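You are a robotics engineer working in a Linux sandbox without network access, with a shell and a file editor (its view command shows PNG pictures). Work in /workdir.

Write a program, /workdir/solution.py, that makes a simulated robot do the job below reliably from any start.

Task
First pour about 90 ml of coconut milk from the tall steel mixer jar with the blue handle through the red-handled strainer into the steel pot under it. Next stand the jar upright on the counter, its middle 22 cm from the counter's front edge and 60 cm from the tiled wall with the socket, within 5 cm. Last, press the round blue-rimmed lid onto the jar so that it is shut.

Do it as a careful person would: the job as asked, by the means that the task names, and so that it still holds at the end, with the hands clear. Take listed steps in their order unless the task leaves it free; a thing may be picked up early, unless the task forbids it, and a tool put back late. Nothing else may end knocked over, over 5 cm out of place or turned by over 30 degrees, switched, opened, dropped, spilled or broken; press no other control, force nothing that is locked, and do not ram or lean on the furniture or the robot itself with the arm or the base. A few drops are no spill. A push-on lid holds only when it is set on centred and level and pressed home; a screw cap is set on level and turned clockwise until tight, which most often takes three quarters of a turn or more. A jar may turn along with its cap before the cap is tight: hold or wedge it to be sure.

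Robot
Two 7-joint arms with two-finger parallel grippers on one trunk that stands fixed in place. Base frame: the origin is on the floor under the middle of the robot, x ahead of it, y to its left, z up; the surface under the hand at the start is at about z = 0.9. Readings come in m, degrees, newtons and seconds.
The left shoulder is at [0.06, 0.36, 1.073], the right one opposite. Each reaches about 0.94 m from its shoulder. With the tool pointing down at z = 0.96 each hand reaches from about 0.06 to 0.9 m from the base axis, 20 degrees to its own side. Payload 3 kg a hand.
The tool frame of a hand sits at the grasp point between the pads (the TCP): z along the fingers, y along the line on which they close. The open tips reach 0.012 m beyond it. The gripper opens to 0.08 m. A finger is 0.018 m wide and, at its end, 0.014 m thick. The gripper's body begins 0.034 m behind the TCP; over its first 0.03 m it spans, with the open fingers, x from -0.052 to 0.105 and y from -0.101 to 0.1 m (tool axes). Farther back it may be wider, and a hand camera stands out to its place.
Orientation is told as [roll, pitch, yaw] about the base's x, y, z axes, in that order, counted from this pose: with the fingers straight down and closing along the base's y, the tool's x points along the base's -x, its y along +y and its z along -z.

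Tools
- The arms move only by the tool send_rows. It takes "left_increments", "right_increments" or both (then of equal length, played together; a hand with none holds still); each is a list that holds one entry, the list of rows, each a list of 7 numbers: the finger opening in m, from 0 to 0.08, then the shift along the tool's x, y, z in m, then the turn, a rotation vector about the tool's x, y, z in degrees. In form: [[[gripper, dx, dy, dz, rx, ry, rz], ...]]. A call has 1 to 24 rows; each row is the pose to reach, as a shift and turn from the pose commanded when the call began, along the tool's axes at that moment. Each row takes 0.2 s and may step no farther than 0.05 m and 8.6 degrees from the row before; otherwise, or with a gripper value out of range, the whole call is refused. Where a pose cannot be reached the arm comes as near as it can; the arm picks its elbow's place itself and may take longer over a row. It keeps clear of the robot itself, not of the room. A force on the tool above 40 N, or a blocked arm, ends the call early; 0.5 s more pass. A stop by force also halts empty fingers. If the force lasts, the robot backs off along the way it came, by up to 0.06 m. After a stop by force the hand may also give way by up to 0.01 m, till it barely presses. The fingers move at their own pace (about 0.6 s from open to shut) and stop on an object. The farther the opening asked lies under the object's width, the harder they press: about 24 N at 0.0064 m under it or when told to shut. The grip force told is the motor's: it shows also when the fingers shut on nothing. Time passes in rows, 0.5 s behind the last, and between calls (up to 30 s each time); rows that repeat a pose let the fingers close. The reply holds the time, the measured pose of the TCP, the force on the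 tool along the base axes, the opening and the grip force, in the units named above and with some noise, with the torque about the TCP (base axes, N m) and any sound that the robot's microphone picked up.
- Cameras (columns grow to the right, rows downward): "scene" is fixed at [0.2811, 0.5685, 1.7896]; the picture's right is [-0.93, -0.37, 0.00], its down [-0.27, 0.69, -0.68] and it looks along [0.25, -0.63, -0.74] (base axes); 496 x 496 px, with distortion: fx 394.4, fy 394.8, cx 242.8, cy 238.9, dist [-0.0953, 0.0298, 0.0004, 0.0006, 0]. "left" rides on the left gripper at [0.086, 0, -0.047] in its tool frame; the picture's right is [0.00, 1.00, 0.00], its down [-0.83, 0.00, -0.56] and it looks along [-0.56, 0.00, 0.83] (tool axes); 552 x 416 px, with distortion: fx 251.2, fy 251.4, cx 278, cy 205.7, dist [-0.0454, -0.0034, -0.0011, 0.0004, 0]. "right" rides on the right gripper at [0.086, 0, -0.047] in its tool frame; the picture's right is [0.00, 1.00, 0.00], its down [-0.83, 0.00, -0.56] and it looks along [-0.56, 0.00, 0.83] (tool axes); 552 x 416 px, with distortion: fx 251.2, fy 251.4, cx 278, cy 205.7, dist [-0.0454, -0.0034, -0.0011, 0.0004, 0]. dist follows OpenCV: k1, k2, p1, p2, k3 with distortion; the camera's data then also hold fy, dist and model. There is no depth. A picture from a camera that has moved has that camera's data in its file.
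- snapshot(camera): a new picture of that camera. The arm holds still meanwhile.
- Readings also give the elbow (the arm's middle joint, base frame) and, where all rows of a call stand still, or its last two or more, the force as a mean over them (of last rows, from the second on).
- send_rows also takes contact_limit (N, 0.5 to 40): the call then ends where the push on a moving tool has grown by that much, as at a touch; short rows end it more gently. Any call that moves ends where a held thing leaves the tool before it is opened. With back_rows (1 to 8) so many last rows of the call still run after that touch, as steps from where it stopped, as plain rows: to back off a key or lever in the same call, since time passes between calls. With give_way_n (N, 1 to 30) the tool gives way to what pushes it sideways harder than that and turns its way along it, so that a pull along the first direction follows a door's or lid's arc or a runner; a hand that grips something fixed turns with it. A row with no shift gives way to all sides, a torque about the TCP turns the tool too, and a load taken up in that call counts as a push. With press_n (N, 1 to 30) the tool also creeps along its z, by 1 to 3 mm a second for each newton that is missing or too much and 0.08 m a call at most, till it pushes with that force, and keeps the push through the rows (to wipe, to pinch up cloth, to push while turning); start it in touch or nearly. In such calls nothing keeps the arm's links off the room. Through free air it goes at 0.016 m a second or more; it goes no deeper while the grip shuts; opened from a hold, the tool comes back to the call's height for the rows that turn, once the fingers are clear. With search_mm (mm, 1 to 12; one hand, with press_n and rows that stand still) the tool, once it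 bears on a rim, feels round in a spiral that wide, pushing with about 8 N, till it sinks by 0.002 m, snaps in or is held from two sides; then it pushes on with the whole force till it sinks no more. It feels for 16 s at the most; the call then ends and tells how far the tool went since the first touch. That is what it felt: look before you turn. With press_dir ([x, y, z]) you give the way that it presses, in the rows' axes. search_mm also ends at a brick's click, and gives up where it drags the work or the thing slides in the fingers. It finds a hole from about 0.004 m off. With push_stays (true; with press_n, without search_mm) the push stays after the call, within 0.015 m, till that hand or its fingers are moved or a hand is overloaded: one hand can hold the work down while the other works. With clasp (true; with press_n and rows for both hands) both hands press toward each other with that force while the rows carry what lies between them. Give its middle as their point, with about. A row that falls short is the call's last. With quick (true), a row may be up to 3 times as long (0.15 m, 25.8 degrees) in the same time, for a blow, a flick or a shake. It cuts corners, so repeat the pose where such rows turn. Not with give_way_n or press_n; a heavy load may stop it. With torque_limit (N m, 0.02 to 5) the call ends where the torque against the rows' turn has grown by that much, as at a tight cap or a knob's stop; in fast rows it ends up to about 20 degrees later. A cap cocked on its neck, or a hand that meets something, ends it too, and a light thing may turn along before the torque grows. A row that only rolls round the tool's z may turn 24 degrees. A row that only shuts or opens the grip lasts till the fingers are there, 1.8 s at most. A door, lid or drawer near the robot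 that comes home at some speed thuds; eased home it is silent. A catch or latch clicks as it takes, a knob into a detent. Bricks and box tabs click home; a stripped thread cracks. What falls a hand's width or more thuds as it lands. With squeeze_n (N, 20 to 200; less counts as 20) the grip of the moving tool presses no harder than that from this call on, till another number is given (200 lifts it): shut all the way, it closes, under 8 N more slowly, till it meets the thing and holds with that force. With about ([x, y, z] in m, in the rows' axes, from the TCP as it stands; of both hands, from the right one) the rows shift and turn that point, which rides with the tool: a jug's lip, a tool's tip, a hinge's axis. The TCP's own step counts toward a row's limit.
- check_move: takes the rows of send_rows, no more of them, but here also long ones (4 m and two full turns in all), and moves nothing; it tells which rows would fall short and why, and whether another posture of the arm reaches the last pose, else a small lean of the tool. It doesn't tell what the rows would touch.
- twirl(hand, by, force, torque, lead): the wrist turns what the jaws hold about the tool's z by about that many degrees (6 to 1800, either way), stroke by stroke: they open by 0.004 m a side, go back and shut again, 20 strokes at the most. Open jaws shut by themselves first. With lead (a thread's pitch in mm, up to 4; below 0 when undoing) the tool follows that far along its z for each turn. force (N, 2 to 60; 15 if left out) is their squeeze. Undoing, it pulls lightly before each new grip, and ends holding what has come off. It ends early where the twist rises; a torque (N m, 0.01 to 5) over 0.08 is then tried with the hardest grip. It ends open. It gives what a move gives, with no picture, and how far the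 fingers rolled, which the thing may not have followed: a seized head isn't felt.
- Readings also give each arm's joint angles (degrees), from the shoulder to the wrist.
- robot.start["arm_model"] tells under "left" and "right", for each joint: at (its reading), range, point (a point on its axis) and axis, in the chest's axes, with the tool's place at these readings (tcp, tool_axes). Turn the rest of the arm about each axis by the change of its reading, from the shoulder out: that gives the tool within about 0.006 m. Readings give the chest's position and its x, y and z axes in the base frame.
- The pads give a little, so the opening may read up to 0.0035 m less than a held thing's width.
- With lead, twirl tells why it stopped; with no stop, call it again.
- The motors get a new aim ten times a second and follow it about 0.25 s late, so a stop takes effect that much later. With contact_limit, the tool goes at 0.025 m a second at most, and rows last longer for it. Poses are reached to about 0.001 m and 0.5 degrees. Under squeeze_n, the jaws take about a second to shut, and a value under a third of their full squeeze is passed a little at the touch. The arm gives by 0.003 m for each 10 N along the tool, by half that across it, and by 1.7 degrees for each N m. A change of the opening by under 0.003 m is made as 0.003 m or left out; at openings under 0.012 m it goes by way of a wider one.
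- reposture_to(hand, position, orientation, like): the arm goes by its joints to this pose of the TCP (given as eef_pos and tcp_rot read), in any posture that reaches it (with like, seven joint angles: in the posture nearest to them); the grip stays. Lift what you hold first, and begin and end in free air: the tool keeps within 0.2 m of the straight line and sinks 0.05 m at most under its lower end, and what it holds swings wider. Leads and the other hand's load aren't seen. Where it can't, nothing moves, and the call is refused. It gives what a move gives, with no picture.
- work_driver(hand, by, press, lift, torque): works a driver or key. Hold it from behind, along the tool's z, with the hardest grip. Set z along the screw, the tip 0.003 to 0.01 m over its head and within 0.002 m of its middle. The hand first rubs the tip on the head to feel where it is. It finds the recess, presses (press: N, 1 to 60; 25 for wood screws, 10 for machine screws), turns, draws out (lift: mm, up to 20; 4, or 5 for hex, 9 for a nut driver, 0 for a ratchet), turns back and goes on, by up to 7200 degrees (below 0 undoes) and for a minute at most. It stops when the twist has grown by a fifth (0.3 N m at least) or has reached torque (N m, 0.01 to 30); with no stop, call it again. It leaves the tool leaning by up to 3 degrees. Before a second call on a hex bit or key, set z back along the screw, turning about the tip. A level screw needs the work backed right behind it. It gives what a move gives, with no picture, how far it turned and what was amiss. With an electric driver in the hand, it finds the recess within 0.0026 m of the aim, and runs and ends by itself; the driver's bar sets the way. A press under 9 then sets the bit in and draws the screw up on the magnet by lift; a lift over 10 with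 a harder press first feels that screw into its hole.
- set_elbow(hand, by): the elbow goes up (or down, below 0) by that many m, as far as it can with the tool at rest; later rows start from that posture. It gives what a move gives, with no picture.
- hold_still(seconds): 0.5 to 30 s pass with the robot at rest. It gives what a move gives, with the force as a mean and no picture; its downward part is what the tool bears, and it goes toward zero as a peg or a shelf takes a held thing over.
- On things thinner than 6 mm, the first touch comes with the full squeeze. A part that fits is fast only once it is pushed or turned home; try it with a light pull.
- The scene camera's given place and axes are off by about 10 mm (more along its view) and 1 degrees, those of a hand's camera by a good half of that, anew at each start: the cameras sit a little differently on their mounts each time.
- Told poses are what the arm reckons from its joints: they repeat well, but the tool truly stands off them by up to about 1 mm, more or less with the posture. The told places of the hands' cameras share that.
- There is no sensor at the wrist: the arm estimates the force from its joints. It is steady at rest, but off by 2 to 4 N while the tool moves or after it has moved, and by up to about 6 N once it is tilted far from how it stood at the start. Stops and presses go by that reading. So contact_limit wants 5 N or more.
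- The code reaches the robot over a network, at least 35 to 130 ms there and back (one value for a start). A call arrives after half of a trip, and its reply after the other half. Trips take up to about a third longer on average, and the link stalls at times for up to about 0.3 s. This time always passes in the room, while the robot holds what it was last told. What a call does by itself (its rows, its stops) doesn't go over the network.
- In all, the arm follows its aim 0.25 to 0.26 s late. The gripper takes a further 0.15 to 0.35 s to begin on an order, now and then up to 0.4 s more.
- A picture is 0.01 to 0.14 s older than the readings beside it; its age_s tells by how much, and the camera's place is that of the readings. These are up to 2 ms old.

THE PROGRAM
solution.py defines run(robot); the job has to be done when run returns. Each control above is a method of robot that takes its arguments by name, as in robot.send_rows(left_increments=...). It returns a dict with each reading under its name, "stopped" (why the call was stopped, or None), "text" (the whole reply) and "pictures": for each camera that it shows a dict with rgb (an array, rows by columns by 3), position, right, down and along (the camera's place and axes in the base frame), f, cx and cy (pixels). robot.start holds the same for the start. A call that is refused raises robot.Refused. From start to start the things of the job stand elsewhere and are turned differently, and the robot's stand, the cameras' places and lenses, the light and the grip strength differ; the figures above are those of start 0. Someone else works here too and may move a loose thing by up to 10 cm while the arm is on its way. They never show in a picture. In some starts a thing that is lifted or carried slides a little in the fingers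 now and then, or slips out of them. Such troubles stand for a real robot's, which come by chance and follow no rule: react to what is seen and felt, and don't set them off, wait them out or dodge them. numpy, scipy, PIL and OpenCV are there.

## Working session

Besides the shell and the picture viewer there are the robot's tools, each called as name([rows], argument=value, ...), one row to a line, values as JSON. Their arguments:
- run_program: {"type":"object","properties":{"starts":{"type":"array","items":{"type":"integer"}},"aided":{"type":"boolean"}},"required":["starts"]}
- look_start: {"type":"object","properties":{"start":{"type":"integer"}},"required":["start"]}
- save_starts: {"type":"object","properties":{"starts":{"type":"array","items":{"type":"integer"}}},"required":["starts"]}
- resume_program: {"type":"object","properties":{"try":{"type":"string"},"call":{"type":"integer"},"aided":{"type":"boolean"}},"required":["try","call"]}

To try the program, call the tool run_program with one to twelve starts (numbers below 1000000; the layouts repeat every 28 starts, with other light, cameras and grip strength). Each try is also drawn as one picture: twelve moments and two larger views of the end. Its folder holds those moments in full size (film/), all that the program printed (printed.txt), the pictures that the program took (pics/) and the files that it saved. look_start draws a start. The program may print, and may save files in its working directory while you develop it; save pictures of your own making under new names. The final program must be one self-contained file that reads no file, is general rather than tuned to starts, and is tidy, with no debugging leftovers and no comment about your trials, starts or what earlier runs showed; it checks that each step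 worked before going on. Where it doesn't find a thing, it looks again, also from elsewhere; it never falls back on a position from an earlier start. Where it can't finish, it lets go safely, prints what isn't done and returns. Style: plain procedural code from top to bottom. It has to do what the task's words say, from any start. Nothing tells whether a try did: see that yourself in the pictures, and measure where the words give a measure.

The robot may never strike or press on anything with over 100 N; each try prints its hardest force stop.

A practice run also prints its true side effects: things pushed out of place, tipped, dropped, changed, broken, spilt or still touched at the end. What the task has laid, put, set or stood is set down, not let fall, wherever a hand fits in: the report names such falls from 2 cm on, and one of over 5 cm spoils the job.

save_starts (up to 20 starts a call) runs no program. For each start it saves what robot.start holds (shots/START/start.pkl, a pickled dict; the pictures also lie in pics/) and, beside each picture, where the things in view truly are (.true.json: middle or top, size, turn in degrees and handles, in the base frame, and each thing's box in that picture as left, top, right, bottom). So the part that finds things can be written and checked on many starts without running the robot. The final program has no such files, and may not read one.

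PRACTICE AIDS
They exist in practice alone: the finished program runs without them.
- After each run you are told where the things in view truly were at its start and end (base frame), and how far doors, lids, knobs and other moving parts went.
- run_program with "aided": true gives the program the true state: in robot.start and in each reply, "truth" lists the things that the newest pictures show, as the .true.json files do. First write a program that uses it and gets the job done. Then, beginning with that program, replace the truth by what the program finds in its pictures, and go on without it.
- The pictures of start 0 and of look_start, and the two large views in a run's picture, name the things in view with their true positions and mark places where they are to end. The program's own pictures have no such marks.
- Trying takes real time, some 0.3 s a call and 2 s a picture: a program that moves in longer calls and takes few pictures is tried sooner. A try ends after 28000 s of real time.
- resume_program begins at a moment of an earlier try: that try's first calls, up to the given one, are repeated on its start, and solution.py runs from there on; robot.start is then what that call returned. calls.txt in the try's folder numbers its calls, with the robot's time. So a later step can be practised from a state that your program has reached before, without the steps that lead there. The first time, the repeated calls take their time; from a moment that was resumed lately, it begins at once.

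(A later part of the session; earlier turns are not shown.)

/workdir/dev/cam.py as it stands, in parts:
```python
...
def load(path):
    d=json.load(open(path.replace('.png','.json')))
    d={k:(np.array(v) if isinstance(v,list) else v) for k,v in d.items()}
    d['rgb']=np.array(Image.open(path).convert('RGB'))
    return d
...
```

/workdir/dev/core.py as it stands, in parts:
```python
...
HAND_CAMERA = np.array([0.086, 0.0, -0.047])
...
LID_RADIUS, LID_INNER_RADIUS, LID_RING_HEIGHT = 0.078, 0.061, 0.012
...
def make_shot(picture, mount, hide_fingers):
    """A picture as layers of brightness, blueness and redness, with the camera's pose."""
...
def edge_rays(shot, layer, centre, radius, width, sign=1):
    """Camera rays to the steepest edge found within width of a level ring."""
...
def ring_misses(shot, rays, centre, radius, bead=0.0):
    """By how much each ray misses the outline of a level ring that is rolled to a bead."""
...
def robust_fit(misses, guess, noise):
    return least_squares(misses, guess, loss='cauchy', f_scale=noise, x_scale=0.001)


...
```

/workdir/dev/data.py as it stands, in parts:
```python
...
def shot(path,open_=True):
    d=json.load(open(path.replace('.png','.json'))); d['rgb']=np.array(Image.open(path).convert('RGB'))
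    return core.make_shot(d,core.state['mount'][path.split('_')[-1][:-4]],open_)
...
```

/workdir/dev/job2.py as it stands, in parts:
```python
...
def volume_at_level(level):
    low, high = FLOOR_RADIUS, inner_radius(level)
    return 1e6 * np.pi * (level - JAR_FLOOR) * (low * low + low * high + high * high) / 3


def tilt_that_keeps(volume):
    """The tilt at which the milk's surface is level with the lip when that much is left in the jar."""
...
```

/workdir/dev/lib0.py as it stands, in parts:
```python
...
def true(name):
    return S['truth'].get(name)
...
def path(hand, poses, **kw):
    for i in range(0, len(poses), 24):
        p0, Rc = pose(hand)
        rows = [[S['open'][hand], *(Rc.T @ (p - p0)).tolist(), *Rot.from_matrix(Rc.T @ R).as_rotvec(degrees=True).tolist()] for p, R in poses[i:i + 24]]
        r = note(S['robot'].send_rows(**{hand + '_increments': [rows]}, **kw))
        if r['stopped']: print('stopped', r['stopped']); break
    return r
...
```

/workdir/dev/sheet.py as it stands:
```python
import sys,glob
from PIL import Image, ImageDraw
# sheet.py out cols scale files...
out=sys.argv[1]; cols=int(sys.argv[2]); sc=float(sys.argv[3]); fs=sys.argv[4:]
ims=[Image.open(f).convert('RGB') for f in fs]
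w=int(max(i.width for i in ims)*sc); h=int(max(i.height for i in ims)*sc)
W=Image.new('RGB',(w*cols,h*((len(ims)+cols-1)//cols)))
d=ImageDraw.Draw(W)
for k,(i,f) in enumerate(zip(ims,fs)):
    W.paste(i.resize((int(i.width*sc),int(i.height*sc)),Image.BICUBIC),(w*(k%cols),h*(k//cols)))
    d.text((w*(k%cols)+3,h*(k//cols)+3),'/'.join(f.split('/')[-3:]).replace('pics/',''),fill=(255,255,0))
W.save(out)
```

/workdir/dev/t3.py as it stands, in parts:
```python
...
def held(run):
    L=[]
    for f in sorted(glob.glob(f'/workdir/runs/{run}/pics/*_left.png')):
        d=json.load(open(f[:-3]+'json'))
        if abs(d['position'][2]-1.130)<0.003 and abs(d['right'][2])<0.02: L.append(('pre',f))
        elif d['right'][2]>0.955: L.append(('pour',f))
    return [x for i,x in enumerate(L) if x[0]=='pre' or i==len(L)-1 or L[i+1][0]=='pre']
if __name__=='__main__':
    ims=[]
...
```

```bash
cd /workdir; awk '$1>385' runs/020_start21/log.txt | cut -c1-260; ls runs/020_start21/pics | tail -70 | tr '\n' ' '
```

```text
389 measure_jar ({'rim': [0.41818, -0.05157, 1.1135], 'bearing': 40.04081, 'level': 0.05465}, [4.9, -9.7, 1.4, -6.2, 1.7, 4.5])
402 find ('lid', [0.358, 0.25, 0.912])
405 fit_lid [[0.3577, 0.2513, 0.9192], [-0.5, 0.3, 0.0]]
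408 fit_lid [[0.3588, 0.2513, 0.9121], [-0.8, -0.2, 0.0]]
414 take_lid [0.3588, 0.2513, 0.912]
416 fit_lid [[0.3596, 0.2511, 0.9419], [-0.3, -0.6, 0.0]]
416 held_lid [[-0.0004, 0.0005, 0.0323], [-44.9014, 0.7611, -0.0923]]
418 bring_lid 0.2571
419 fit_lid [[0.3575, 0.2498, 1.1682], [-0.3, -0.5, 0.0]]
419 held_lid [[-0.0, 0.0003, 0.0331], [-44.902, 1.1625, -0.3301]]
422 bring_lid 0.2561
423 fit_lid [[0.4181, -0.0504, 1.1687], [-0.3, 0.9, 0.0]]
423 held_lid [[0.0002, 0.001, 0.0324], [-44.8858, 0.7569, 0.5322]]
424 bring_lid 0.2252
426 fit_lid [[0.4189, -0.0507, 1.1374], [0.2, 0.2, 0.0]]
426 held_lid [[0.0006, 0.0017, 0.0324], [-44.8005, 0.5873, 0.6598]]
429 send ("stopped in row 12 (left hand): the force on the tool changed by as much as was asked; the commanded pose now lies on the row's line, as far along as the tool got", None, [0.4177, -0.0532, 1.1527], 0.0334, ['contact_limit'])
429 bring_lid 0.2083
431 send (None, None, [0.4184, -0.0532, 1.1519], 0.0334, ['press_n', 'press_dir'])
434 send (None, None, [0.4184, -0.0529, 1.1498], 0.0334, ['press_n', 'press_dir'])
436 send (None, None, [0.4188, -0.0533, 1.1498], 0.0334, ['press_n', 'press_dir'])
436 seat_lid False
437 fit_lid [[0.4192, -0.052, 1.1176], [-1.2, 0.2, 0.0]]
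437 held_lid [[0.0006, 0.0008, 0.0322], [-44.992, 0.8431, 1.4712]]
439 bring_lid 0.244
440 fit_lid [[0.4176, -0.0521, 1.1561], [0.2, 0.2, 0.0]]
440 held_lid [[0.0003, 0.0008, 0.0319], [-45.1, 0.8553, 1.398]]
443 bring_lid 0.2589
444 fit_lid [[0.3563, 0.2485, 1.17], [0.2, -0.7, 0.0]]
444 held_lid [[-0.0001, -0.0004, 0.0325], [-45.1143, 1.5373, 0.8004]]
457 send ("stopped in row 17 (left hand): the force on the tool changed by as much as was asked; the commanded pose now lies on the row's line, as far along as the tool got", None, [0.358, 0.2487, 0.9433], 0.0334, ['contact_limit'])
457 bring_lid -0.0012
465 find ('lid', [0.358, 0.248, 0.912])
468 find ('jar', [0.418, -0.052, 1.1135])
483 measure_jar ({'rim': [0.41863, -0.05142, 1.1135], 'bearing': 39.67659, 'level': 0.05506}, [5.0, -10.1, 1.4, -7.4, 1.5, 2.8])
492 fit_lid [[0.3573, 0.2491, 0.9194], [-0.7, 0.2, 0.0]]
495 fit_lid [[0.3586, 0.249, 0.9124], [-0.7, -0.4, 0.0]]
501 take_lid [0.3586, 0.249, 0.912]
502 fit_lid [[0.3594, 0.2493, 0.9412], [-0.5, -0.4, 0.0]]
502 held_lid [[-0.0006, -0.0001, 0.033], [-44.9991, 0.7426, 0.316]]
504 bring_lid 0.2578
505 fit_lid [[0.3576, 0.2486, 1.169], [-0.3, -0.2, 0.0]]
505 held_lid [[-0.0001, 0.0, 0.0336], [-44.9996, 0.7383, 0.2356]]
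508 bring_lid 0.2564
509 fit_lid [[0.4187, -0.0503, 1.1682], [-0.9, 0.5, 0.0]]
509 held_lid [[0.0004, 0.0012, 0.0334], [-44.9833, 1.1306, 1.1893]]
511 bring_lid 0.2249
512 fit_lid [[0.4188, -0.0506, 1.137], [-0.1, 0.0, 0.0]]
512 held_lid [[0.0009, 0.0019, 0.0333], [-44.8979, 1.2478, 1.3998]]
515 send ("stopped in row 12 (left hand): the force on the tool changed by as much as was asked; the commanded pose now lies on the row's line, as far along as the tool got", None, [0.4186, -0.0539, 1.1544], 0.0334, ['contact_limit'])
515 bring_lid 0.2091
517 send (None, None, [0.4186, -0.0536, 1.1525], 0.0334, ['press_n', 'press_dir'])
520 send (None, None, [0.4189, -0.0535, 1.1508], 0.0334, ['press_n', 'press_dir'])
522 send (None, None, [0.4189, -0.0533, 1.1507], 0.0334, ['press_n', 'press_dir'])
522 seat_lid False
523 fit_lid [[0.4191, -0.0516, 1.1173], [-1.7, 0.0, 0.0]]
523 held_lid [[0.0007, 0.0008, 0.0334], [-44.7739, 1.8193, 2.2341]]
526 bring_lid 0.2445
526 fit_lid [[0.4185, -0.0525, 1.1565], [0.8, 0.2, 0.0]]
526 held_lid [[-0.0004, 0.001, 0.0329], [-44.8154, 1.8747, 2.2063]]
529 bring_lid 0.2566
530 fit_lid [[0.3579, 0.2469, 1.168], [0.6, -0.9, 0.0]]
530 held_lid [[-0.0002, -0.0008, 0.0332], [-45.1367, 2.1224, 1.0555]]
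543 send ("stopped in row 17 (left hand): the force on the tool changed by as much as was asked; the commanded pose now lies on the row's line, as far along as the tool got", None, [0.3587, 0.2474, 0.9443], 0.0334, ['contact_limit'])
543 bring_lid -0.0009
551 find ('lid', [0.358, 0.246, 0.912])
555 find ('jar', [0.418, -0.052, 1.1135])
570 measure_jar ({'rim': [0.41865, -0.05165, 1.1135], 'bearing': 39.59306, 'level': 0.05472}, [5.2, -10.2, 1.5, -7.3, 0.2, 2.7])
578 fit_lid [[0.3569, 0.2471, 0.9193], [-0.4, 0.4, 0.0]]
582 fit_lid [[0.3583, 0.2473, 0.912], [-0.9, -0.4, 0.0]]
588 take_lid [0.3583, 0.2473, 0.912]
589 fit_lid [[0.3593, 0.2476, 0.9413], [-1.2, -0.6, 0.0]]
589 held_lid [[-0.0003, 0.0006, 0.0326], [-45.0963, 1.1361, 0.3074]]
591 bring_lid 0.2571
592 fit_lid [[0.3572, 0.2453, 1.1682], [-0.3, -0.5, 0.0]]
592 held_lid [[0.0004, 0.0002, 0.0333], [-45.1043, 1.8994, 0.1465]]
595 bring_lid 0.2575
596 fit_lid [[0.4198, -0.0503, 1.1697], [-0.1, 1.0, 0.0]]
596 held_lid [[0.0009, 0.0014, 0.0328], [-45.0812, 1.1673, 0.9277]]
598 bring_lid 0.2253
599 fit_lid [[0.4182, -0.0512, 1.1373], [-0.1, 0.4, 0.0]]
599 held_lid [[0.001, 0.002, 0.0327], [-44.9925, 0.9634, 1.2962]]
602 send ("stopped in row 13 (left hand): the force on the tool changed by as much as was asked; the commanded pose now lies on the row's line, as far along as the tool got", None, [0.418, -0.0545, 1.1532], 0.0334, ['contact_limit'])
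602 bring_lid 0.2085
604 send (None, None, [0.4183, -0.0541, 1.1519], 0.0334, ['press_n', 'press_dir'])
607 send (None, None, [0.4187, -0.054, 1.15], 0.0334, ['press_n', 'press_dir'])
610 send (None, None, [0.4187, -0.0537, 1.1499], 0.0334, ['press_n', 'press_dir'])
610 seat_lid False
611 fit_lid [[0.4192, -0.0519, 1.1175], [-1.8, 0.0, 0.0]]
611 held_lid [[0.0007, 0.0013, 0.0325], [-44.9787, 1.5867, 1.9965]]
612 bring_lid 0.2434
614 fit_lid [[0.4187, -0.0529, 1.1553], [1.3, 0.5, 0.0]]
614 held_lid [[-0.0, 0.0014, 0.0324], [-45.0188, 1.3205, 2.0516]]
616 bring_lid 0.2559
617 fit_lid [[0.3568, 0.2448, 1.1671], [0.2, -1.4, 0.0]]
617 held_lid [[0.0002, -0.0003, 0.0329], [-45.2315, 2.0546, 0.9893]]
630 send ("stopped in row 17 (left hand): the force on the tool changed by as much as was asked; the commanded pose now lies on the row's line, as far along as the tool got", None, [0.3588, 0.245, 0.9437], 0.0334, ['contact_limit'])
630 bring_lid -0.0012
638 find ('lid', [0.358, 0.244, 0.912])
642 find ('jar', [0.418, -0.052, 1.1135])
656 measure_jar ({'rim': [0.41878, -0.05151, 1.1135], 'bearing': 39.57373, 'level': 0.05473}, [4.9, -9.8, 1.4, -6.3, 1.4, 2.2])
664 fit_lid [[0.3574, 0.2449, 0.9192], [-0.3, 0.5, 0.0]]
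668 fit_lid [[0.359, 0.2448, 0.9119], [-0.8, -0.3, 0.0]]
674 take_lid [0.359, 0.2448, 0.912]
675 fit_lid [[0.36, 0.2444, 0.9401], [-1.5, -0.3, 0.0]]
675 held_lid [[-0.0004, 0.0003, 0.0329], [-45.2902, 1.3133, 0.7582]]
677 bring_lid 0.258
678 fit_lid [[0.3574, 0.2448, 1.1691], [-0.1, -0.7, 0.0]]
678 held_lid [[0.0001, -0.0001, 0.0335], [-45.1107, 1.8695, 0.4128]]
681 bring_lid 0.2567
682 fit_lid [[0.4189, -0.0505, 1.1694], [0.0, 1.3, 0.0]]
682 held_lid [[0.0008, 0.001, 0.0328], [-45.0741, 1.1485, 1.314]]
684 bring_lid 0.2249
685 fit_lid [[0.4188, -0.0514, 1.1368], [-0.3, 0.4, 0.0]]
685 held_lid [[0.0004, 0.0014, 0.033], [-44.99, 1.0595, 1.6322]]
688 send ("stopped in row 13 (left hand): the force on the tool changed by as much as was asked; the commanded pose now lies on the row's line, as far along as the tool got", None, [0.4186, -0.054, 1.1536], 0.0336, ['contact_limit'])
688 bring_lid 0.2086
691 send (None, None, [0.4184, -0.0543, 1.1522], 0.0336, ['press_n', 'press_dir'])
693 send (None, 'snap', [0.4184, -0.0532, 1.1514], 0.0336, ['press_n', 'press_dir'])
693 seat_lid True
700 find ('lid', [0.418, -0.052, 1.119])
411_left.json 411_left.png 414_left.json 414_left.png 417_left.json 417_left.png 420_left.json 420_left.png 427_left.json 427_left.png 430_left.json 430_left.png 433_left.json 433_left.png 442_left.json 442_left.png 445_left.json 445_left.png 449_left.json 449_left.png 452_left.json 452_left.png 455_left.json 455_left.png 458_left.json 458_left.png 463_left.json 463_left.png 466_left.json 466_left.png 471_left.json 471_left.png 474_left.json 474_left.png 477_left.json 477_left.png 480_left.json 480_left.png 487_left.json 487_left.png 490_left.json 490_left.png 493_left.json 493_left.png 501_left.json 501_left.png 504_left.json 504_left.png 509_left.json 509_left.png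 512_left.json 512_left.png 515_left.json 515_left.png 518_left.json 518_left.png 522_left.json 522_left.png 525_left.json 525_left.png 530_left.json 530_left.png 534_left.json 534_left.png 537_left.json 537_left.png 540_left.json 540_left.png 548_left.json 548_left.png 
```

```bash
cd /workdir; for d in runs/01[2-9]_start* runs/020_start*; do [ -f $d/log.txt ] || continue; if grep -q seat_lid $d/log.txt; then echo == $d; awk '/measure_jar/ {m=$0} /held_lid/ {h=h "\n   " $0} /take_lid/ {h=""} /press_n/ {p=p "\n   " $0} /seat_lid/ {print substr(m,1,150) h p "\n   " $0; h=""; p=""}' $d/log.txt | sed 's/\[.press_n.*//' | head -12; fi; done | cut -c1-150
```

```text
== runs/019_start22

   743 held_lid [[-0.0012, 0.001, 0.0298], [-45.0004, 0.4044, -0.291]]
   746 held_lid [[-0.0012, 0.0023, 0.0327], [-45.0272, 0.293, -4.1244]]
   750 held_lid [[-0.0011, 0.0035, 0.0321], [-44.998, -0.0656, -3.4199]]
   753 held_lid [[-0.0014, 0.0037, 0.0324], [-45.0002, -0.0722, -3.3746]]
   758 send (None, None, [0.4712, -0.0514, 1.1512], 0.0344, 
   761 send (None, 'snap', [0.4718, -0.0514, 1.1503], 0.0344, 
   761 seat_lid True
== runs/019_start26

   701 held_lid [[-0.0009, -0.0002, 0.032], [-45.0001, 1.1065, 0.0884]]
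   704 held_lid [[-0.001, -0.0007, 0.0324], [-45.1003, 1.222, 0.0832]]
   708 held_lid [[-0.0009, 0.0005, 0.032], [-45.0877, 0.5497, 0.7036]]
   711 held_lid [[-0.0009, 0.0009, 0.0317], [-45.1, 0.6177, 0.8969]]
   717 send (None, None, [0.4223, -0.1028, 1.1513], 0.0335, 
   719 send (None, 'snap', [0.4222, -0.1027, 1.1504], 0.0335, 
   719 seat_lid True
== runs/019_start39

   377 held_lid [[-0.0, -0.0006, 0.03], [-44.9003, 0.6608, -0.0424]]
   380 held_lid [[0.0002, -0.0014, 0.0306], [-44.9998, 0.7065, -0.0786]]
   385 held_lid [[0.0001, -0.0003, 0.0303], [-45.2941, 0.5577, 0.4966]]
   388 held_lid [[0.0001, -0.0002, 0.0303], [-45.2997, 0.4482, 0.5289]]
   393 send (None, None, [0.4191, -0.0939, 1.1497], 0.0335, 
   396 send (None, 'snap', [0.4193, -0.0937, 1.1488], 0.0338, 
   396 seat_lid True
== runs/019_start7

   710 held_lid [[-0.0008, 0.0004, 0.0294], [-44.9, 0.0978, -0.5391]]
   714 held_lid [[-0.0004, -0.0004, 0.0297], [-44.9017, 0.1075, -0.5751]]
   718 held_lid [[-0.0004, 0.0006, 0.0293], [-44.9014, -0.4807, -0.0103]]
   721 held_lid [[-0.0002, 0.0008, 0.0297], [-44.9019, -0.1398, 0.0635]]
   727 send (None, None, [0.4209, -0.1037, 1.1489], 0.0345, 
   729 send (None, 'snap', [0.421, -0.1036, 1.1478], 0.0345, 
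   729 seat_lid True
== runs/020_start10
383 measure_jar ({'rim': [0.47004, -0.05511, 1.1135], 'bearing': 40.25676, 'level': 0.05505}, [1.9, 1.1, -12.0, 10.2, -4.4, 2.2])
   410 held_lid [[-0.0014, -0.0004, 0.0327], [-44.904, 0.7117, -0.2698]]
   413 held_lid [[-0.0007, -0.0012, 0.033], [-44.9908, 3.0292, -0.2933]]
   417 held_lid [[-0.0005, 0.0003, 0.033], [-45.0769, 0.5612, 0.5645]]
   420 held_lid [[-0.0005, 0.0003, 0.0327], [-45.0011, 0.4144, 0.5878]]
   425 send (None, None, [0.4697, -0.0543, 1.1524], 0.0338, 
   428 send (None, 'snap', [0.4702, -0.0547, 1.1516], 0.0335, 
   428 seat_lid True
== runs/020_start16
376 measure_jar ({'rim': [0.42409, -0.04844, 1.1135], 'bearing': 39.97123, 'level': 0.05491}, [-1.6, -3.5, -4.3, 2.0, -1.6, -6.2])
   402 held_lid [[-0.001, 0.0004, 0.0326], [-44.9958, 1.0065, 0.4263]]
   406 held_lid [[-0.0002, -0.0004, 0.0334], [-45.1043, 1.2323, -0.0438]]
   410 held_lid [[-0.0007, 0.001, 0.0333], [-44.9817, 0.6637, 1.1144]]
   412 held_lid [[-0.0001, 0.002, 0.0332], [-44.8926, 0.934, 1.6155]]
   418 send (None, None, [0.4229, -0.0505, 1.1524], 0.0333, 
   421 send (None, 'snap', [0.423, -0.0502, 1.1512], 0.0333, 
   421 seat_lid True
== runs/020_start19
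404 measure_jar ({'rim': [0.42446, -0.21233, 1.1135], 'bearing': 40.47026, 'level': 0.0541}, [5.1, -1.8, -3.8, -3.3, 6.6, -10.8])
   432 held_lid [[-0.001, -0.0007, 0.0323], [-44.999, 0.504, 0.1215]]
   435 held_lid [[-0.0007, -0.0014, 0.0331], [-45.0027, 1.2425, -0.3795]]
   439 held_lid [[-0.0005, 0.0008, 0.033], [-45.0795, 0.6329, 1.4404]]
   442 held_lid [[-0.0004, -0.0002, 0.0335], [-45.1023, 1.1108, 1.1573]]
   448 send (None, None, [0.4237, -0.2124, 1.1518], 0.0344, 
   450 send (None, 'snap', [0.4238, -0.2123, 1.151], 0.0344, 
   450 seat_lid True
== runs/020_start21
389 measure_jar ({'rim': [0.41818, -0.05157, 1.1135], 'bearing': 40.04081, 'level': 0.05465}, [4.9, -9.7, 1.4, -6.2, 1.7, 4.5])
   416 held_lid [[-0.0004, 0.0005, 0.0323], [-44.9014, 0.7611, -0.0923]]
   419 held_lid [[-0.0, 0.0003, 0.0331], [-44.902, 1.1625, -0.3301]]
   423 held_lid [[0.0002, 0.001, 0.0324], [-44.8858, 0.7569, 0.5322]]
   426 held_lid [[0.0006, 0.0017, 0.0324], [-44.8005, 0.5873, 0.6598]]
   431 send (None, None, [0.4184, -0.0532, 1.1519], 0.0334, 
   434 send (None, None, [0.4184, -0.0529, 1.1498], 0.0334, 
   436 send (None, None, [0.4188, -0.0533, 1.1498], 0.0334, 
   436 seat_lid False
483 measure_jar ({'rim': [0.41863, -0.05142, 1.1135], 'bearing': 39.67659, 'level': 0.05506}, [5.0, -10.1, 1.4, -7.4, 1.5, 2.8])
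   502 held_lid [[-0.0006, -0.0001, 0.033], [-44.9991, 0.7426, 0.316]]
   505 held_lid [[-0.0001, 0.0, 0.0336], [-44.9996, 0.7383, 0.2356]]
== runs/020_start4
449 measure_jar ({'rim': [0.42296, -0.09724, 1.1135], 'bearing': 39.47558, 'level': 0.05502}, [4.0, -1.1, 5.4, -13.6, -8.3, 9.4])
   476 held_lid [[0.0002, 0.0001, 0.0315], [-44.9994, 0.5241, 0.2213]]
   479 held_lid [[-0.0003, -0.0034, 0.0317], [-45.0271, 1.3431, 4.7906]]
   483 held_lid [[-0.0001, -0.0024, 0.0322], [-44.7838, 0.2712, 5.8779]]
   486 held_lid [[-0.0005, -0.0024, 0.032], [-44.7998, 0.2091, 5.8474]]
   491 send (None, None, [0.4222, -0.0976, 1.1509], 0.0336, 
   494 send (None, 'snap', [0.4221, -0.097, 1.1498], 0.0336, 
   494 seat_lid True
== runs/020_start9
455 measure_jar ({'rim': [0.4187, -0.10298, 1.1135], 'bearing': 39.9718, 'level': 0.05396}, [0.3, 3.9, 3.9, 2.6, 3.0, 0.7])
   482 held_lid [[-0.001, -0.0005, 0.032], [-44.8965, 0.6428, 0.4329]]
   485 held_lid [[-0.0004, -0.0012, 0.0326], [-44.999, 0.5503, 0.3144]]
   490 held_lid [[-0.0008, -0.0003, 0.0326], [-44.998, -0.2069, 0.9976]]
   492 held_lid [[-0.0008, 0.0001, 0.0325], [-44.9996, -0.1155, 0.9763]]
   498 send (None, 'snap', [0.4178, -0.1024, 1.1512], 0.0334, 
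   498 seat_lid True
```

```bash
cd /workdir; python dev/sheet.py /tmp/a.png 2 1 runs/020_start21/pics/5{01,04,09,12,15,18}_left.png; grep -n "" runs/020_start21/calls.txt | sed -n '494,520p' | tr '\n' '|'
```

```text
494:494 693.1 s send_rows|495:495 696.1 s send_rows|496:496 697.3 s send_rows|497:497 698.6 s send_rows|498:498 699.7 s hold_still|499:499 699.7 s snapshot|
```

View /tmp/a.png

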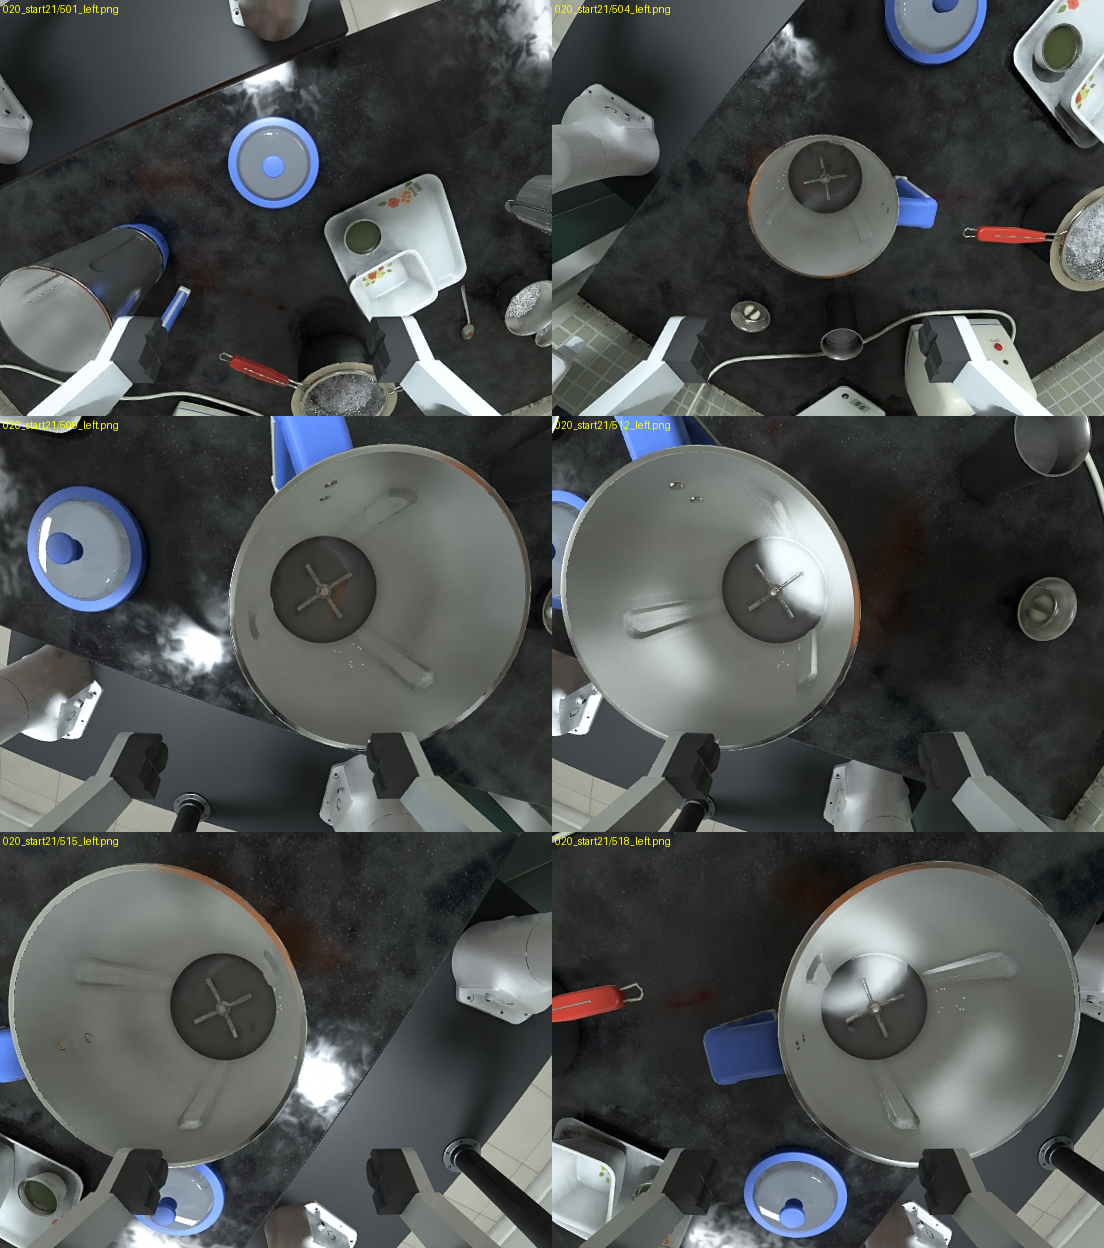

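```bash
cd /workdir; ls runs/020_start21/pics/*.png | sed 's/.*\///' | awk -F_ '$1>330 && $1<420 {printf "%s ", $1}'; echo; awk '$2>400 && $2<440' runs/020_start21/calls.txt | tr '\n' '|'; cat dev/data.py dev/plot.py
```

```text
331 336 339 342 345 350 354 357 360 366 369 373 381 385 389 392 395 398 402 406 411 414 417 
298 400.8 s send_rows|299 401.8 s hold_still|300 401.9 s snapshot|301 403.6 s send_rows|302 404.7 s hold_still|303 404.7 s snapshot|304 406.9 s send_rows|305 408.0 s hold_still|306 408.0 s snapshot|307 410.4 s send_rows|308 412.8 s send_rows|309 414.5 s send_rows|310 415.6 s hold_still|311 415.6 s snapshot|312 417.8 s send_rows|313 418.9 s hold_still|314 418.9 s snapshot|315 422.0 s send_rows|316 423.1 s hold_still|317 423.1 s snapshot|318 424.5 s send_rows|319 425.6 s hold_still|320 425.6 s snapshot|321 428.6 s send_rows|322 431.1 s send_rows|323 433.7 s send_rows|324 436.2 s send_rows|325 437.3 s hold_still|326 437.3 s snapshot|327 439.1 s send_rows|import pickle, numpy as np, core, json, glob
from PIL import Image
core.state.update(mount={'left': np.zeros(6), 'right': np.zeros(6), 'scene': np.zeros(6)})
def log(run):
    out={}; tr={}
    for t,r in pickle.load(open(f'/workdir/runs/{run}/log.pkl','rb')):
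        c,p=list(r['pictures'].items())[0]
        s=core.make_shot(c,p,c!='scene'); s['truth']={x['name']:x for x in r.get('truth',[])}; s['r']=r
        for k,v in s['truth'].items(): tr.setdefault(k,v)
        while t in out: t+="'"
        out[t]=s
    return out,tr
def shot(path,open_=True):
    d=json.load(open(path.replace('.png','.json'))); d['rgb']=np.array(Image.open(path).convert('RGB'))
    return core.make_shot(d,core.state['mount'][path.split('_')[-1][:-4]],open_)
def axis(t):
    d=core.heading(np.array(t['yaw'])); return (np.array(t['centre'])-0.025*d)[:2]
import numpy as np, cv2
COL=[(200,0,0),(0,130,0),(0,0,220),(200,120,0),(150,0,150),(0,150,150),(0,0,0),(120,120,120)]
def panel(series,xr=None,yr=None,w=1500,h=260,title='',line=False):
    im=np.full((h,w,3),255,np.uint8)
    series=[(np.arange(len(s)),s) if not isinstance(s,tuple) else s for s in series]
    xr=xr or (min(np.min(s[0]) for s in series),max(np.max(s[0]) for s in series))
    yr=yr or (min(np.nanmin(s[1]) for s in series),max(np.nanmax(s[1]) for s in series))
    X=lambda x:(45+(np.asarray(x)-xr[0])/(xr[1]-xr[0])*(w-55)).astype(int); Y=lambda y:(h-18-(np.nan_to_num(np.asarray(y))-yr[0])/(yr[1]-yr[0])*(h-28)).clip(-5,h+5).astype(int)
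    for v in np.linspace(*yr,7): cv2.line(im,(45,int(Y(v))),(w,int(Y(v))),(220,220,220)); cv2.putText(im,'%.3g'%v,(0,int(Y(v))+4),0,0.38,(0,0,0))
    for v in np.linspace(*xr,11): cv2.line(im,(int(X(v)),0),(int(X(v)),h-18),(220,220,220)); cv2.putText(im,'%.4g'%v,(int(X(v))-14,h-4),0,0.38,(0,0,0))
    for k,(x,y) in enumerate(series):
        P=np.c_[X(x),Y(y)]
        if line: cv2.polylines(im,[P.astype(np.int32)],False,COL[k%8],1,cv2.LINE_AA)
        for p in P: cv2.circle(im,tuple(map(int,p)),1 if len(P)>60 else 2,COL[k%8],-1)
    cv2.putText(im,title,(60,14),0,0.5,(0,0,0))
    return im
def out(ims,name='z0.png',cols=1):
    from PIL import Image
    Image.fromarray(np.vstack([np.hstack(ims[i:i+cols]) for i in range(0,len(ims),cols)])).save('/workdir/dev/'+name)
```

```bash
cd /workdir; python dev/sheet.py /tmp/a.png 2 1 runs/020_start21/pics/{389,392,395,398,402,406}_left.png; grep -l '' runs/020_start21/pics/{389,392,395,398,402,406}_left.json | while read f; do python -c "import json;d=json.load(open('$f'));print('$f',d['position'])"; done
```

```text
runs/020_start21/pics/389_left.json [0.4068, 0.0045, 1.234]
runs/020_start21/pics/392_left.json [0.447, -0.0995, 1.2338]
runs/020_start21/pics/395_left.json [0.3758, -0.0884, 1.2352]
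runs/020_start21/pics/398_left.json [0.47, -0.0318, 1.2342]
runs/020_start21/pics/402_left.json [0.2969, 0.3087, 1.2473]
runs/020_start21/pics/406_left.json [0.2969, 0.3098, 1.0331]
```

View /tmp/a.png

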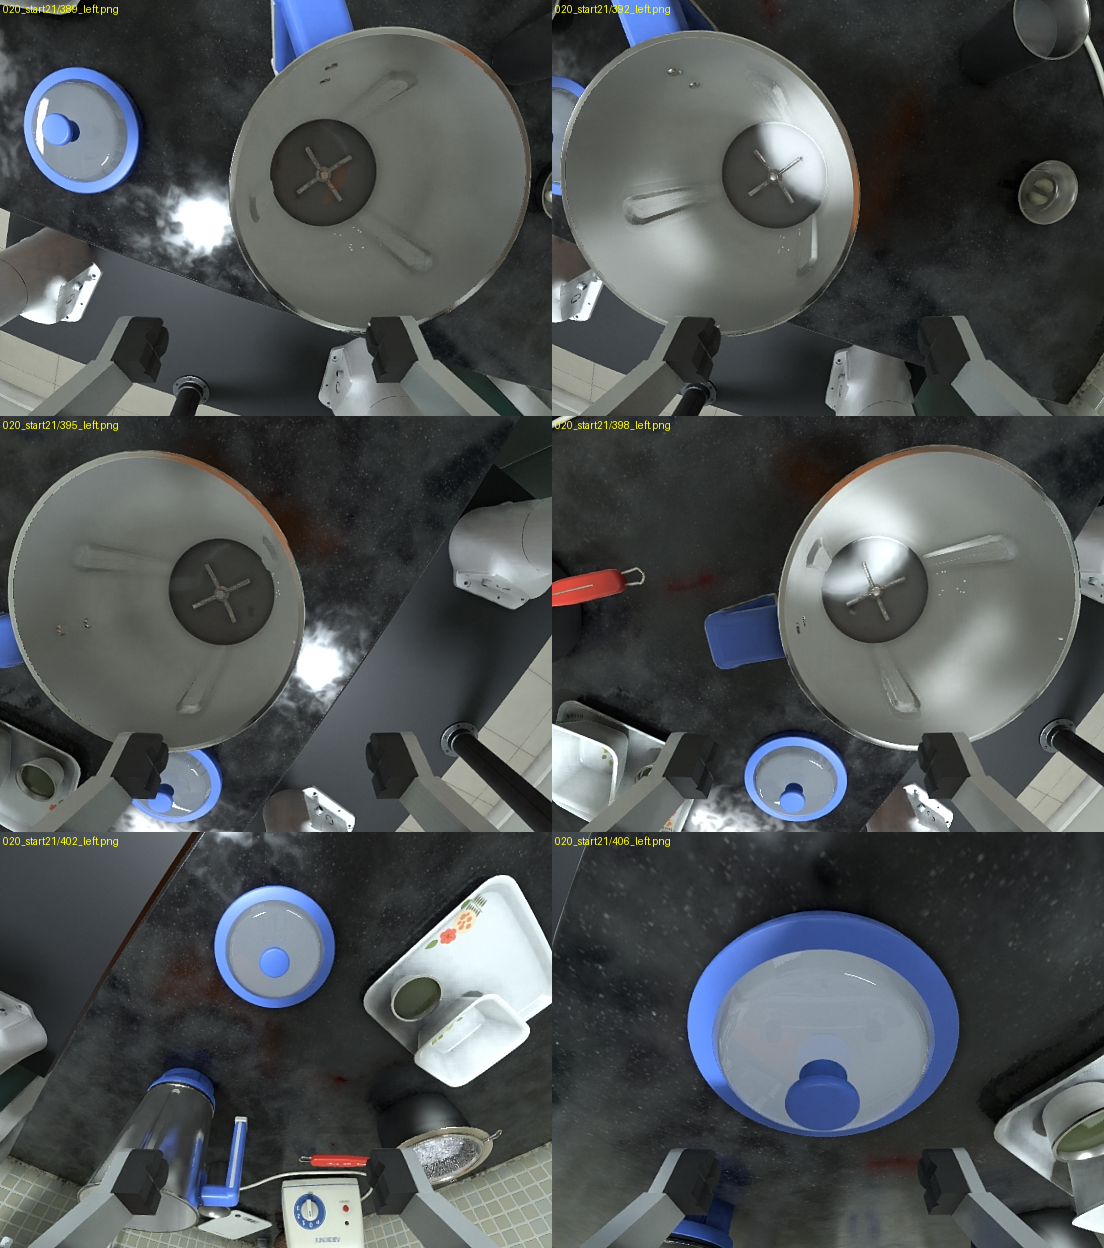

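```bash
cd /workdir; python dev/sheet.py /tmp/a.png 2 1 runs/020_start21/pics/{411,414,417,420,427,430}_left.png
```

```text
(no output)
```

View /tmp/a.png

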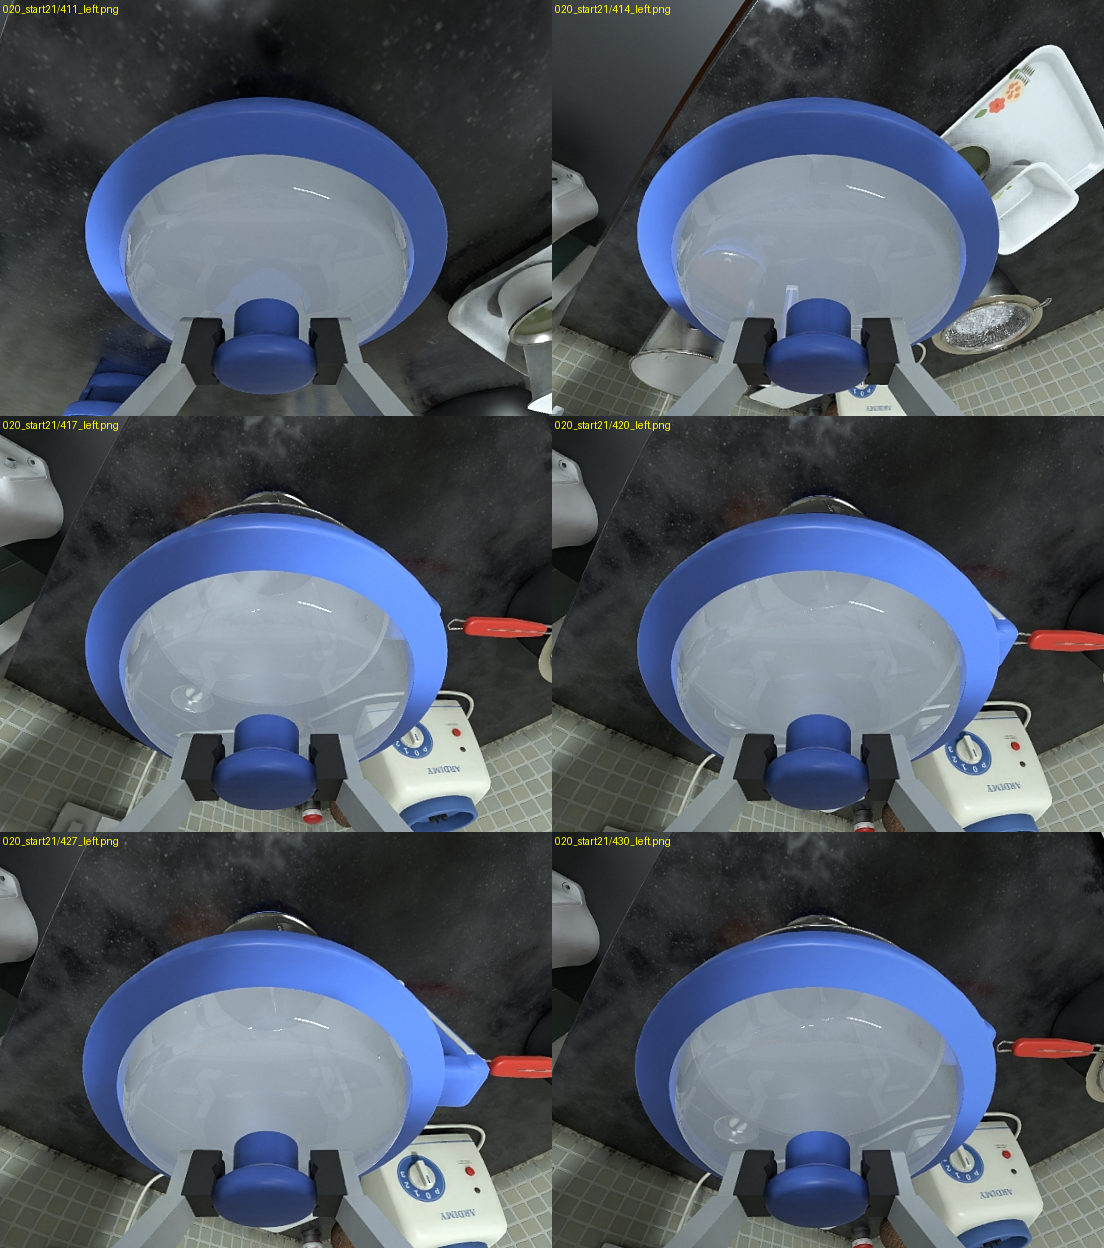

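```bash
cd /workdir/dev; cat > t11.py <<'EOF'
import sys, re, glob, json, numpy as np
exec(open('core.py').read())
from PIL import Image
AX = np.array([[0,1,0],[-0.829,0,-0.559],[-0.559,0,0.829]]).T
FL = np.diag([-1.,1,-1])   # tool frame -> a level frame with z up
def load(path, mount):
    d=json.load(open(path.replace('.png','.json'))); d['rgb']=np.array(Image.open(path).convert('RGB'))
    s=make_shot(d,mount,False); s['world']=s['place']; s['place']=FL@HAND_CAMERA; s['axes']=FL@AX
    return s
def fit(shot, centre, radius, sign, widths=(0.012,0.006,0.003,0.002)):
    def levelled(values):
        back = Rotation.from_rotvec([*values[3:], 0]).inv().as_matrix()
        return dict(shot, place=back @ (shot['place'] - values[:3]), axes=back @ shot['axes'])
    values = np.r_[centre, 0, 0]
    for width in widths:
        rays = edge_rays(levelled(values), 'blue', np.zeros(3), radius, width, sign)
        if len(rays) < 30: return None
        f = robust_fit(lambda g: ring_misses(levelled(g), rays, np.zeros(3), radius), values, width / 8)
        values = f.x
    return np.r_[1000*values[:3], np.degrees(values[3:]), np.sum(np.abs(f.fun)<0.0003), len(rays)]
def held(run):
    txt=open(run+'/log.txt').read()
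    m=re.findall(r'measure_jar .*\}, (\[.*\])\)',txt)
    mount=np.array(eval(m[-1]))/1000 if m else np.zeros(6)
    out=[]
    for p in sorted(glob.glob(run+'/pics/*_left.png')):
        im=np.array(Image.open(p).convert('RGB')).astype(float)
        b=(2*im[...,2]-im[...,0]-im[...,1])/(im.sum(2)+20)
        if (b[110:150,230:320]>0.3).mean()>0.6 and (b[330:370,255:300]>0.3).mean()>0.6: out.append(p)
    return mount,out
if __name__=='__main__':
    np.set_printoptions(precision=1,suppress=True,linewidth=200,floatmode='fixed')
    for run in sorted(glob.glob('../runs/020_start*')):
        mount,ps=held(run); print(run)
        for p in ps[:9]:
            s=load(p,mount)
            print(p[-12:-9], '%.3f'%s['world'][2], fit(s,np.array([0,0,-0.032]),LID_RADIUS,1,(0.02,0.012,0.006,0.003)), fit(s,np.array([0,0,-0.026]),LID_INNER_RADIUS,-1))
EOF
python t11.py
```

```text
../runs/020_start10
../runs/020_start13
../runs/020_start16
342 1.020 [  0.3  -0.0 -32.3  -0.4  -0.9  87.0 135.0] [ -2.8  -0.2 -26.2  -0.5  -4.1  66.0 130.0]
348 1.250 [  0.3   0.7 -32.8  -1.1  -0.5  58.0 135.0] [ -1.7  -1.9 -27.0   1.2  -5.6  69.0 126.0]
351 1.218 [ -0.5   1.6 -32.6  -1.6  -0.8  66.0 131.0] [ -2.7  -0.5 -26.2  -0.1  -4.4  65.0 129.0]
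../runs/020_start19
348 1.022 [  0.0  -0.5 -32.0  -0.2  -0.4  88.0 135.0] [ -3.1   0.1 -25.9  -0.7  -3.4  76.0 128.0]
354 1.249 [ -0.4   0.8 -32.6  -1.5  -0.5  77.0 132.0] [ -3.0  -0.1 -25.7  -0.6  -3.6  74.0 128.0]
358 1.217 [ -0.4   0.5 -32.8  -1.3  -0.7  74.0 127.0] [ -3.0   0.1 -25.6  -0.6  -3.3  83.0 128.0]
../runs/020_start2
../runs/020_start21
350 1.021 [ -0.0   0.4 -32.1   0.1  -0.4  75.0 133.0] [ -2.0   1.3 -26.7  -0.6  -4.8  70.0 130.0]
357 1.249 [ -0.5   1.1 -32.4  -0.6  -0.5  74.0 136.0] [ -2.7   0.5 -26.0   0.0  -3.9  72.0 128.0]
360 1.218 [ -0.8   1.3 -32.3  -0.6  -0.4  61.0 130.0] [ -2.8   0.7 -25.8  -0.1  -3.7  76.0 129.0]
366 1.196 [ -0.8   0.9 -32.1  -1.6  -0.4  59.0 122.0] [ -2.9   0.1 -25.4  -0.9  -3.6  77.0 129.0]
369 1.237 [ -0.3   0.6 -32.1  -1.5  -0.6  62.0 133.0] [ -2.7   0.1 -25.6  -1.0  -4.1  75.0 129.0]
373 1.251 [ -0.2  -0.4 -32.5  -1.0  -1.7  54.0 137.0] [ -2.4   0.2 -25.9  -1.1  -4.5  60.0 129.0]
411 1.021 [  0.4   0.0 -32.7  -0.2  -0.3  76.0 133.0] [ -3.2   0.3 -26.6  -0.5  -4.0  65.0 130.0]
414 1.250 [  0.3  -0.3 -33.4  -0.2  -0.4  75.0 137.0] [ -3.3   0.4 -26.4  -0.5  -3.9  76.0 130.0]
417 1.249 [ -0.6   0.9 -33.2  -1.1  -0.9  71.0 137.0] [ -3.2   0.2 -26.4  -0.4  -3.9  73.0 129.0]
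../runs/020_start4
../runs/020_start9
```

```bash
cd /workdir/dev; cat > t12.py <<'EOF'
import re, glob, numpy as np
for f in ('core.py','job.py','job2.py'): exec(open(f).read())
rows=[]
for run in sorted(glob.glob('../runs/019_start*')+glob.glob('../runs/020_start*')):
    L=None; t=None; prev=None; n=0; z=None
    for line in open(run+'/log.txt'):
        m=re.search(r"tilt_to \((\w+), 'goal ([\d.]+) got ([\d.]+)', (\{.*\}), (\[.*\])",line)
        if m: t=(float(m[3]),eval(m[4]),eval(m[5]))
        m=re.search(r"(measure_jar|locate_jar).*'level': ([\d.]+)",line)
        if m:
            L=float(m[2])
            if t:
                n+=1
                pred=tilt_that_keeps(volume_at_level(L))
                rows.append((run[8:],n,prev*1000,t[0],L*1000,t[0]-pred,t[1]['lean'],t[1]['upright'],t[1]['stripe'][1]*1000,t[2][0],t[2][5])); t=None
            prev=L
for r in rows: print('%-12s %d before %.2f tilt %.2f after %.2f  extra %.2f  lean %.1f upright %.2f z %.0f q1 %.0f q6 %.0f'%r)
for L in (57,58,59,60,61): print(L, volume_at_level(L/1000), tilt_that_keeps(volume_at_level(L/1000)), tilt_that_keeps(volume_at_level(L/1000)-90))
EOF
python t12.py
```

```text
020_start10  1 before 59.04 tilt 77.74 after 57.87  extra 0.57  lean 2.6 upright -0.18 z 1 q1 10 q6 -9
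020_start10  2 before 57.87 tilt 77.90 after 55.54  extra -0.43  lean 2.2 upright -0.09 z 1 q1 7 q6 -9
020_start10  3 before 55.54 tilt 78.98 after 55.05  extra 0.40  lean 1.6 upright 0.12 z -1 q1 -10 q6 -0
020_start13  1 before 57.92 tilt 78.04 after 56.19  extra 0.04  lean 0.6 upright -0.19 z -1 q1 23 q6 -18
020_start13  2 before 56.19 tilt 78.72 after 54.08  extra -0.37  lean 0.2 upright 0.02 z -2 q1 14 q6 -19
020_start16  1 before 59.84 tilt 77.23 after 58.83  extra 0.51  lean 1.7 upright -0.15 z -2 q1 16 q6 -16
020_start16  2 before 58.83 tilt 77.92 after 55.95  extra -0.20  lean 0.9 upright 0.04 z 1 q1 22 q6 -19
020_start16  3 before 55.95 tilt 78.53 after 54.91  extra -0.12  lean 0.7 upright 0.07 z -0 q1 23 q6 -20
020_start19  1 before 58.28 tilt 77.57 after 57.16  extra 0.05  lean 3.1 upright 0.20 z 0 q1 16 q6 -8
020_start19  2 before 57.16 tilt 78.64 after 54.18  extra -0.40  lean 2.7 upright 0.13 z -0 q1 17 q6 -9
020_start19  3 before 54.18 tilt 79.04 after 54.10  extra -0.04  lean 2.4 upright -0.06 z -0 q1 14 q6 -7
020_start2   1 before 58.63 tilt 77.70 after 58.77  extra 0.95  lean 0.3 upright -0.20 z 13 q1 27 q6 -20
020_start2   2 before 58.77 tilt 78.37 after 56.60  extra 0.58  lean -0.0 upright -0.31 z 13 q1 23 q6 -20
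020_start21  1 before 59.53 tilt 77.39 after 57.17  extra -0.12  lean 1.4 upright -0.14 z -1 q1 19 q6 -17
020_start21  2 before 57.17 tilt 78.10 after 57.15  extra 0.58  lean 1.4 upright -0.19 z -0 q1 24 q6 -20
020_start21  3 before 57.15 tilt 78.59 after 54.65  extra -0.20  lean 1.1 upright -0.28 z -0 q1 27 q6 -21
020_start4   1 before 59.26 tilt 77.05 after 59.04  extra 0.43  lean 2.5 upright -0.09 z 4 q1 2 q6 -6
020_start4   2 before 59.04 tilt 77.93 after 56.12  extra -0.10  lean 0.2 upright -0.24 z 8 q1 -36 q6 17
020_start4   3 before 56.12 tilt 78.65 after 55.02  extra 0.05  lean 2.3 upright -0.15 z 0 q1 -35 q6 18
020_start9   1 before 58.86 tilt 77.48 after 56.30  extra -0.46  lean 1.0 upright -0.34 z -0 q1 21 q6 -17
020_start9   2 before 56.30 tilt 78.06 after 55.46  extra -0.31  lean 0.8 upright -0.21 z -0 q1 24 q6 -18
020_start9   3 before 55.46 tilt 78.80 after 53.96  extra -0.36  lean 0.7 upright -0.16 z -1 q1 28 q6 -20
57 124.41952265264189 77.59606354184137 82.45991707794049
58 135.24462633322244 77.11108378555153 81.74494789082638
59 146.099994828118 76.63748421582726 81.08252065095242
60 156.9856703854667 76.17408145368745 80.45938286784025
61 167.9016952534065 75.7199869800163 79.86698051571
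```

```bash
cd /workdir/dev; ls ../shots/21 ../shots/21/pics; cat > t13.py <<'EOF'
import re, glob, json, numpy as np, os
for run in sorted(glob.glob('../runs/0[12]*_start*')):
    s=run.split('start')[1]
    if not os.path.exists(run+'/log.txt') or not os.path.exists(f'../shots/{s}'): continue
    T={}
    for f in glob.glob(f'../shots/{s}/pics/*.true.json'):
        d=json.load(open(f)); d=d if isinstance(d,list) else d.get('things',d)
        for t in d: T[t['name']]=t
    txt=open(run+'/log.txt').read(); out=[]
    for key,name in (('jar','mixer jar'),('pot with the strainer','steel pot'),('lid','mixer jar lid')):
        m=re.search(r"find \('%s', (\[.*\])"%key,txt)
        if m and name in T:
            c=np.array(T[name]['centre'][:2])
            if key=='jar': c=c-0.025*np.array([np.cos(np.radians(T[name]['yaw'])),np.sin(np.radians(T[name]['yaw']))])
            out.append('%s %s'%(key[:3],np.round(1000*(np.array(eval(m[1])[:2])-c))))
    print(run,*out)
EOF
python t13.py
```

```text
../shots/21:
pics
start.pkl

../shots/21/pics:
000_left.json
000_left.png
000_left.true.json
000_right.json
000_right.png
000_right.true.json
000_scene.json
000_scene.png
000_scene.true.json
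../runs/019_start19 jar [-6. -6.] pot [-1. -1.]
../runs/019_start2 jar [-7.  4.] pot [-1. -1.]
../runs/019_start22 jar [-9.  5.] pot [-1.  1.] lid [-2.  0.]
../runs/019_start26 jar [-4. -4.] pot [-1. -1.] lid [0. 0.]
../runs/019_start7 jar [-1.  7.] pot [ 1. -1.] lid [0. 0.]
../runs/020_start10 jar [ 1. -4.] pot [-1. -1.] lid [-2.  0.]
../runs/020_start13 jar [2. 2.] pot [-1. -1.]
../runs/020_start16 jar [4. 1.] pot [-1.  1.] lid [0. 0.]
../runs/020_start19 jar [-6. -4.] pot [-3.  1.] lid [-2.  2.]
../runs/020_start2 jar [-7.  4.] pot [-1. -1.]
../runs/020_start21 jar [-1. -9.] pot [-3. -1.] lid [-2.  0.]
../runs/020_start4 jar [-4.  2.] pot [-1. -1.] lid [0. 0.]
../runs/020_start9 jar [-5.  2.] pot [-3. -1.] lid [-2. -2.]
../runs/021_start2
```

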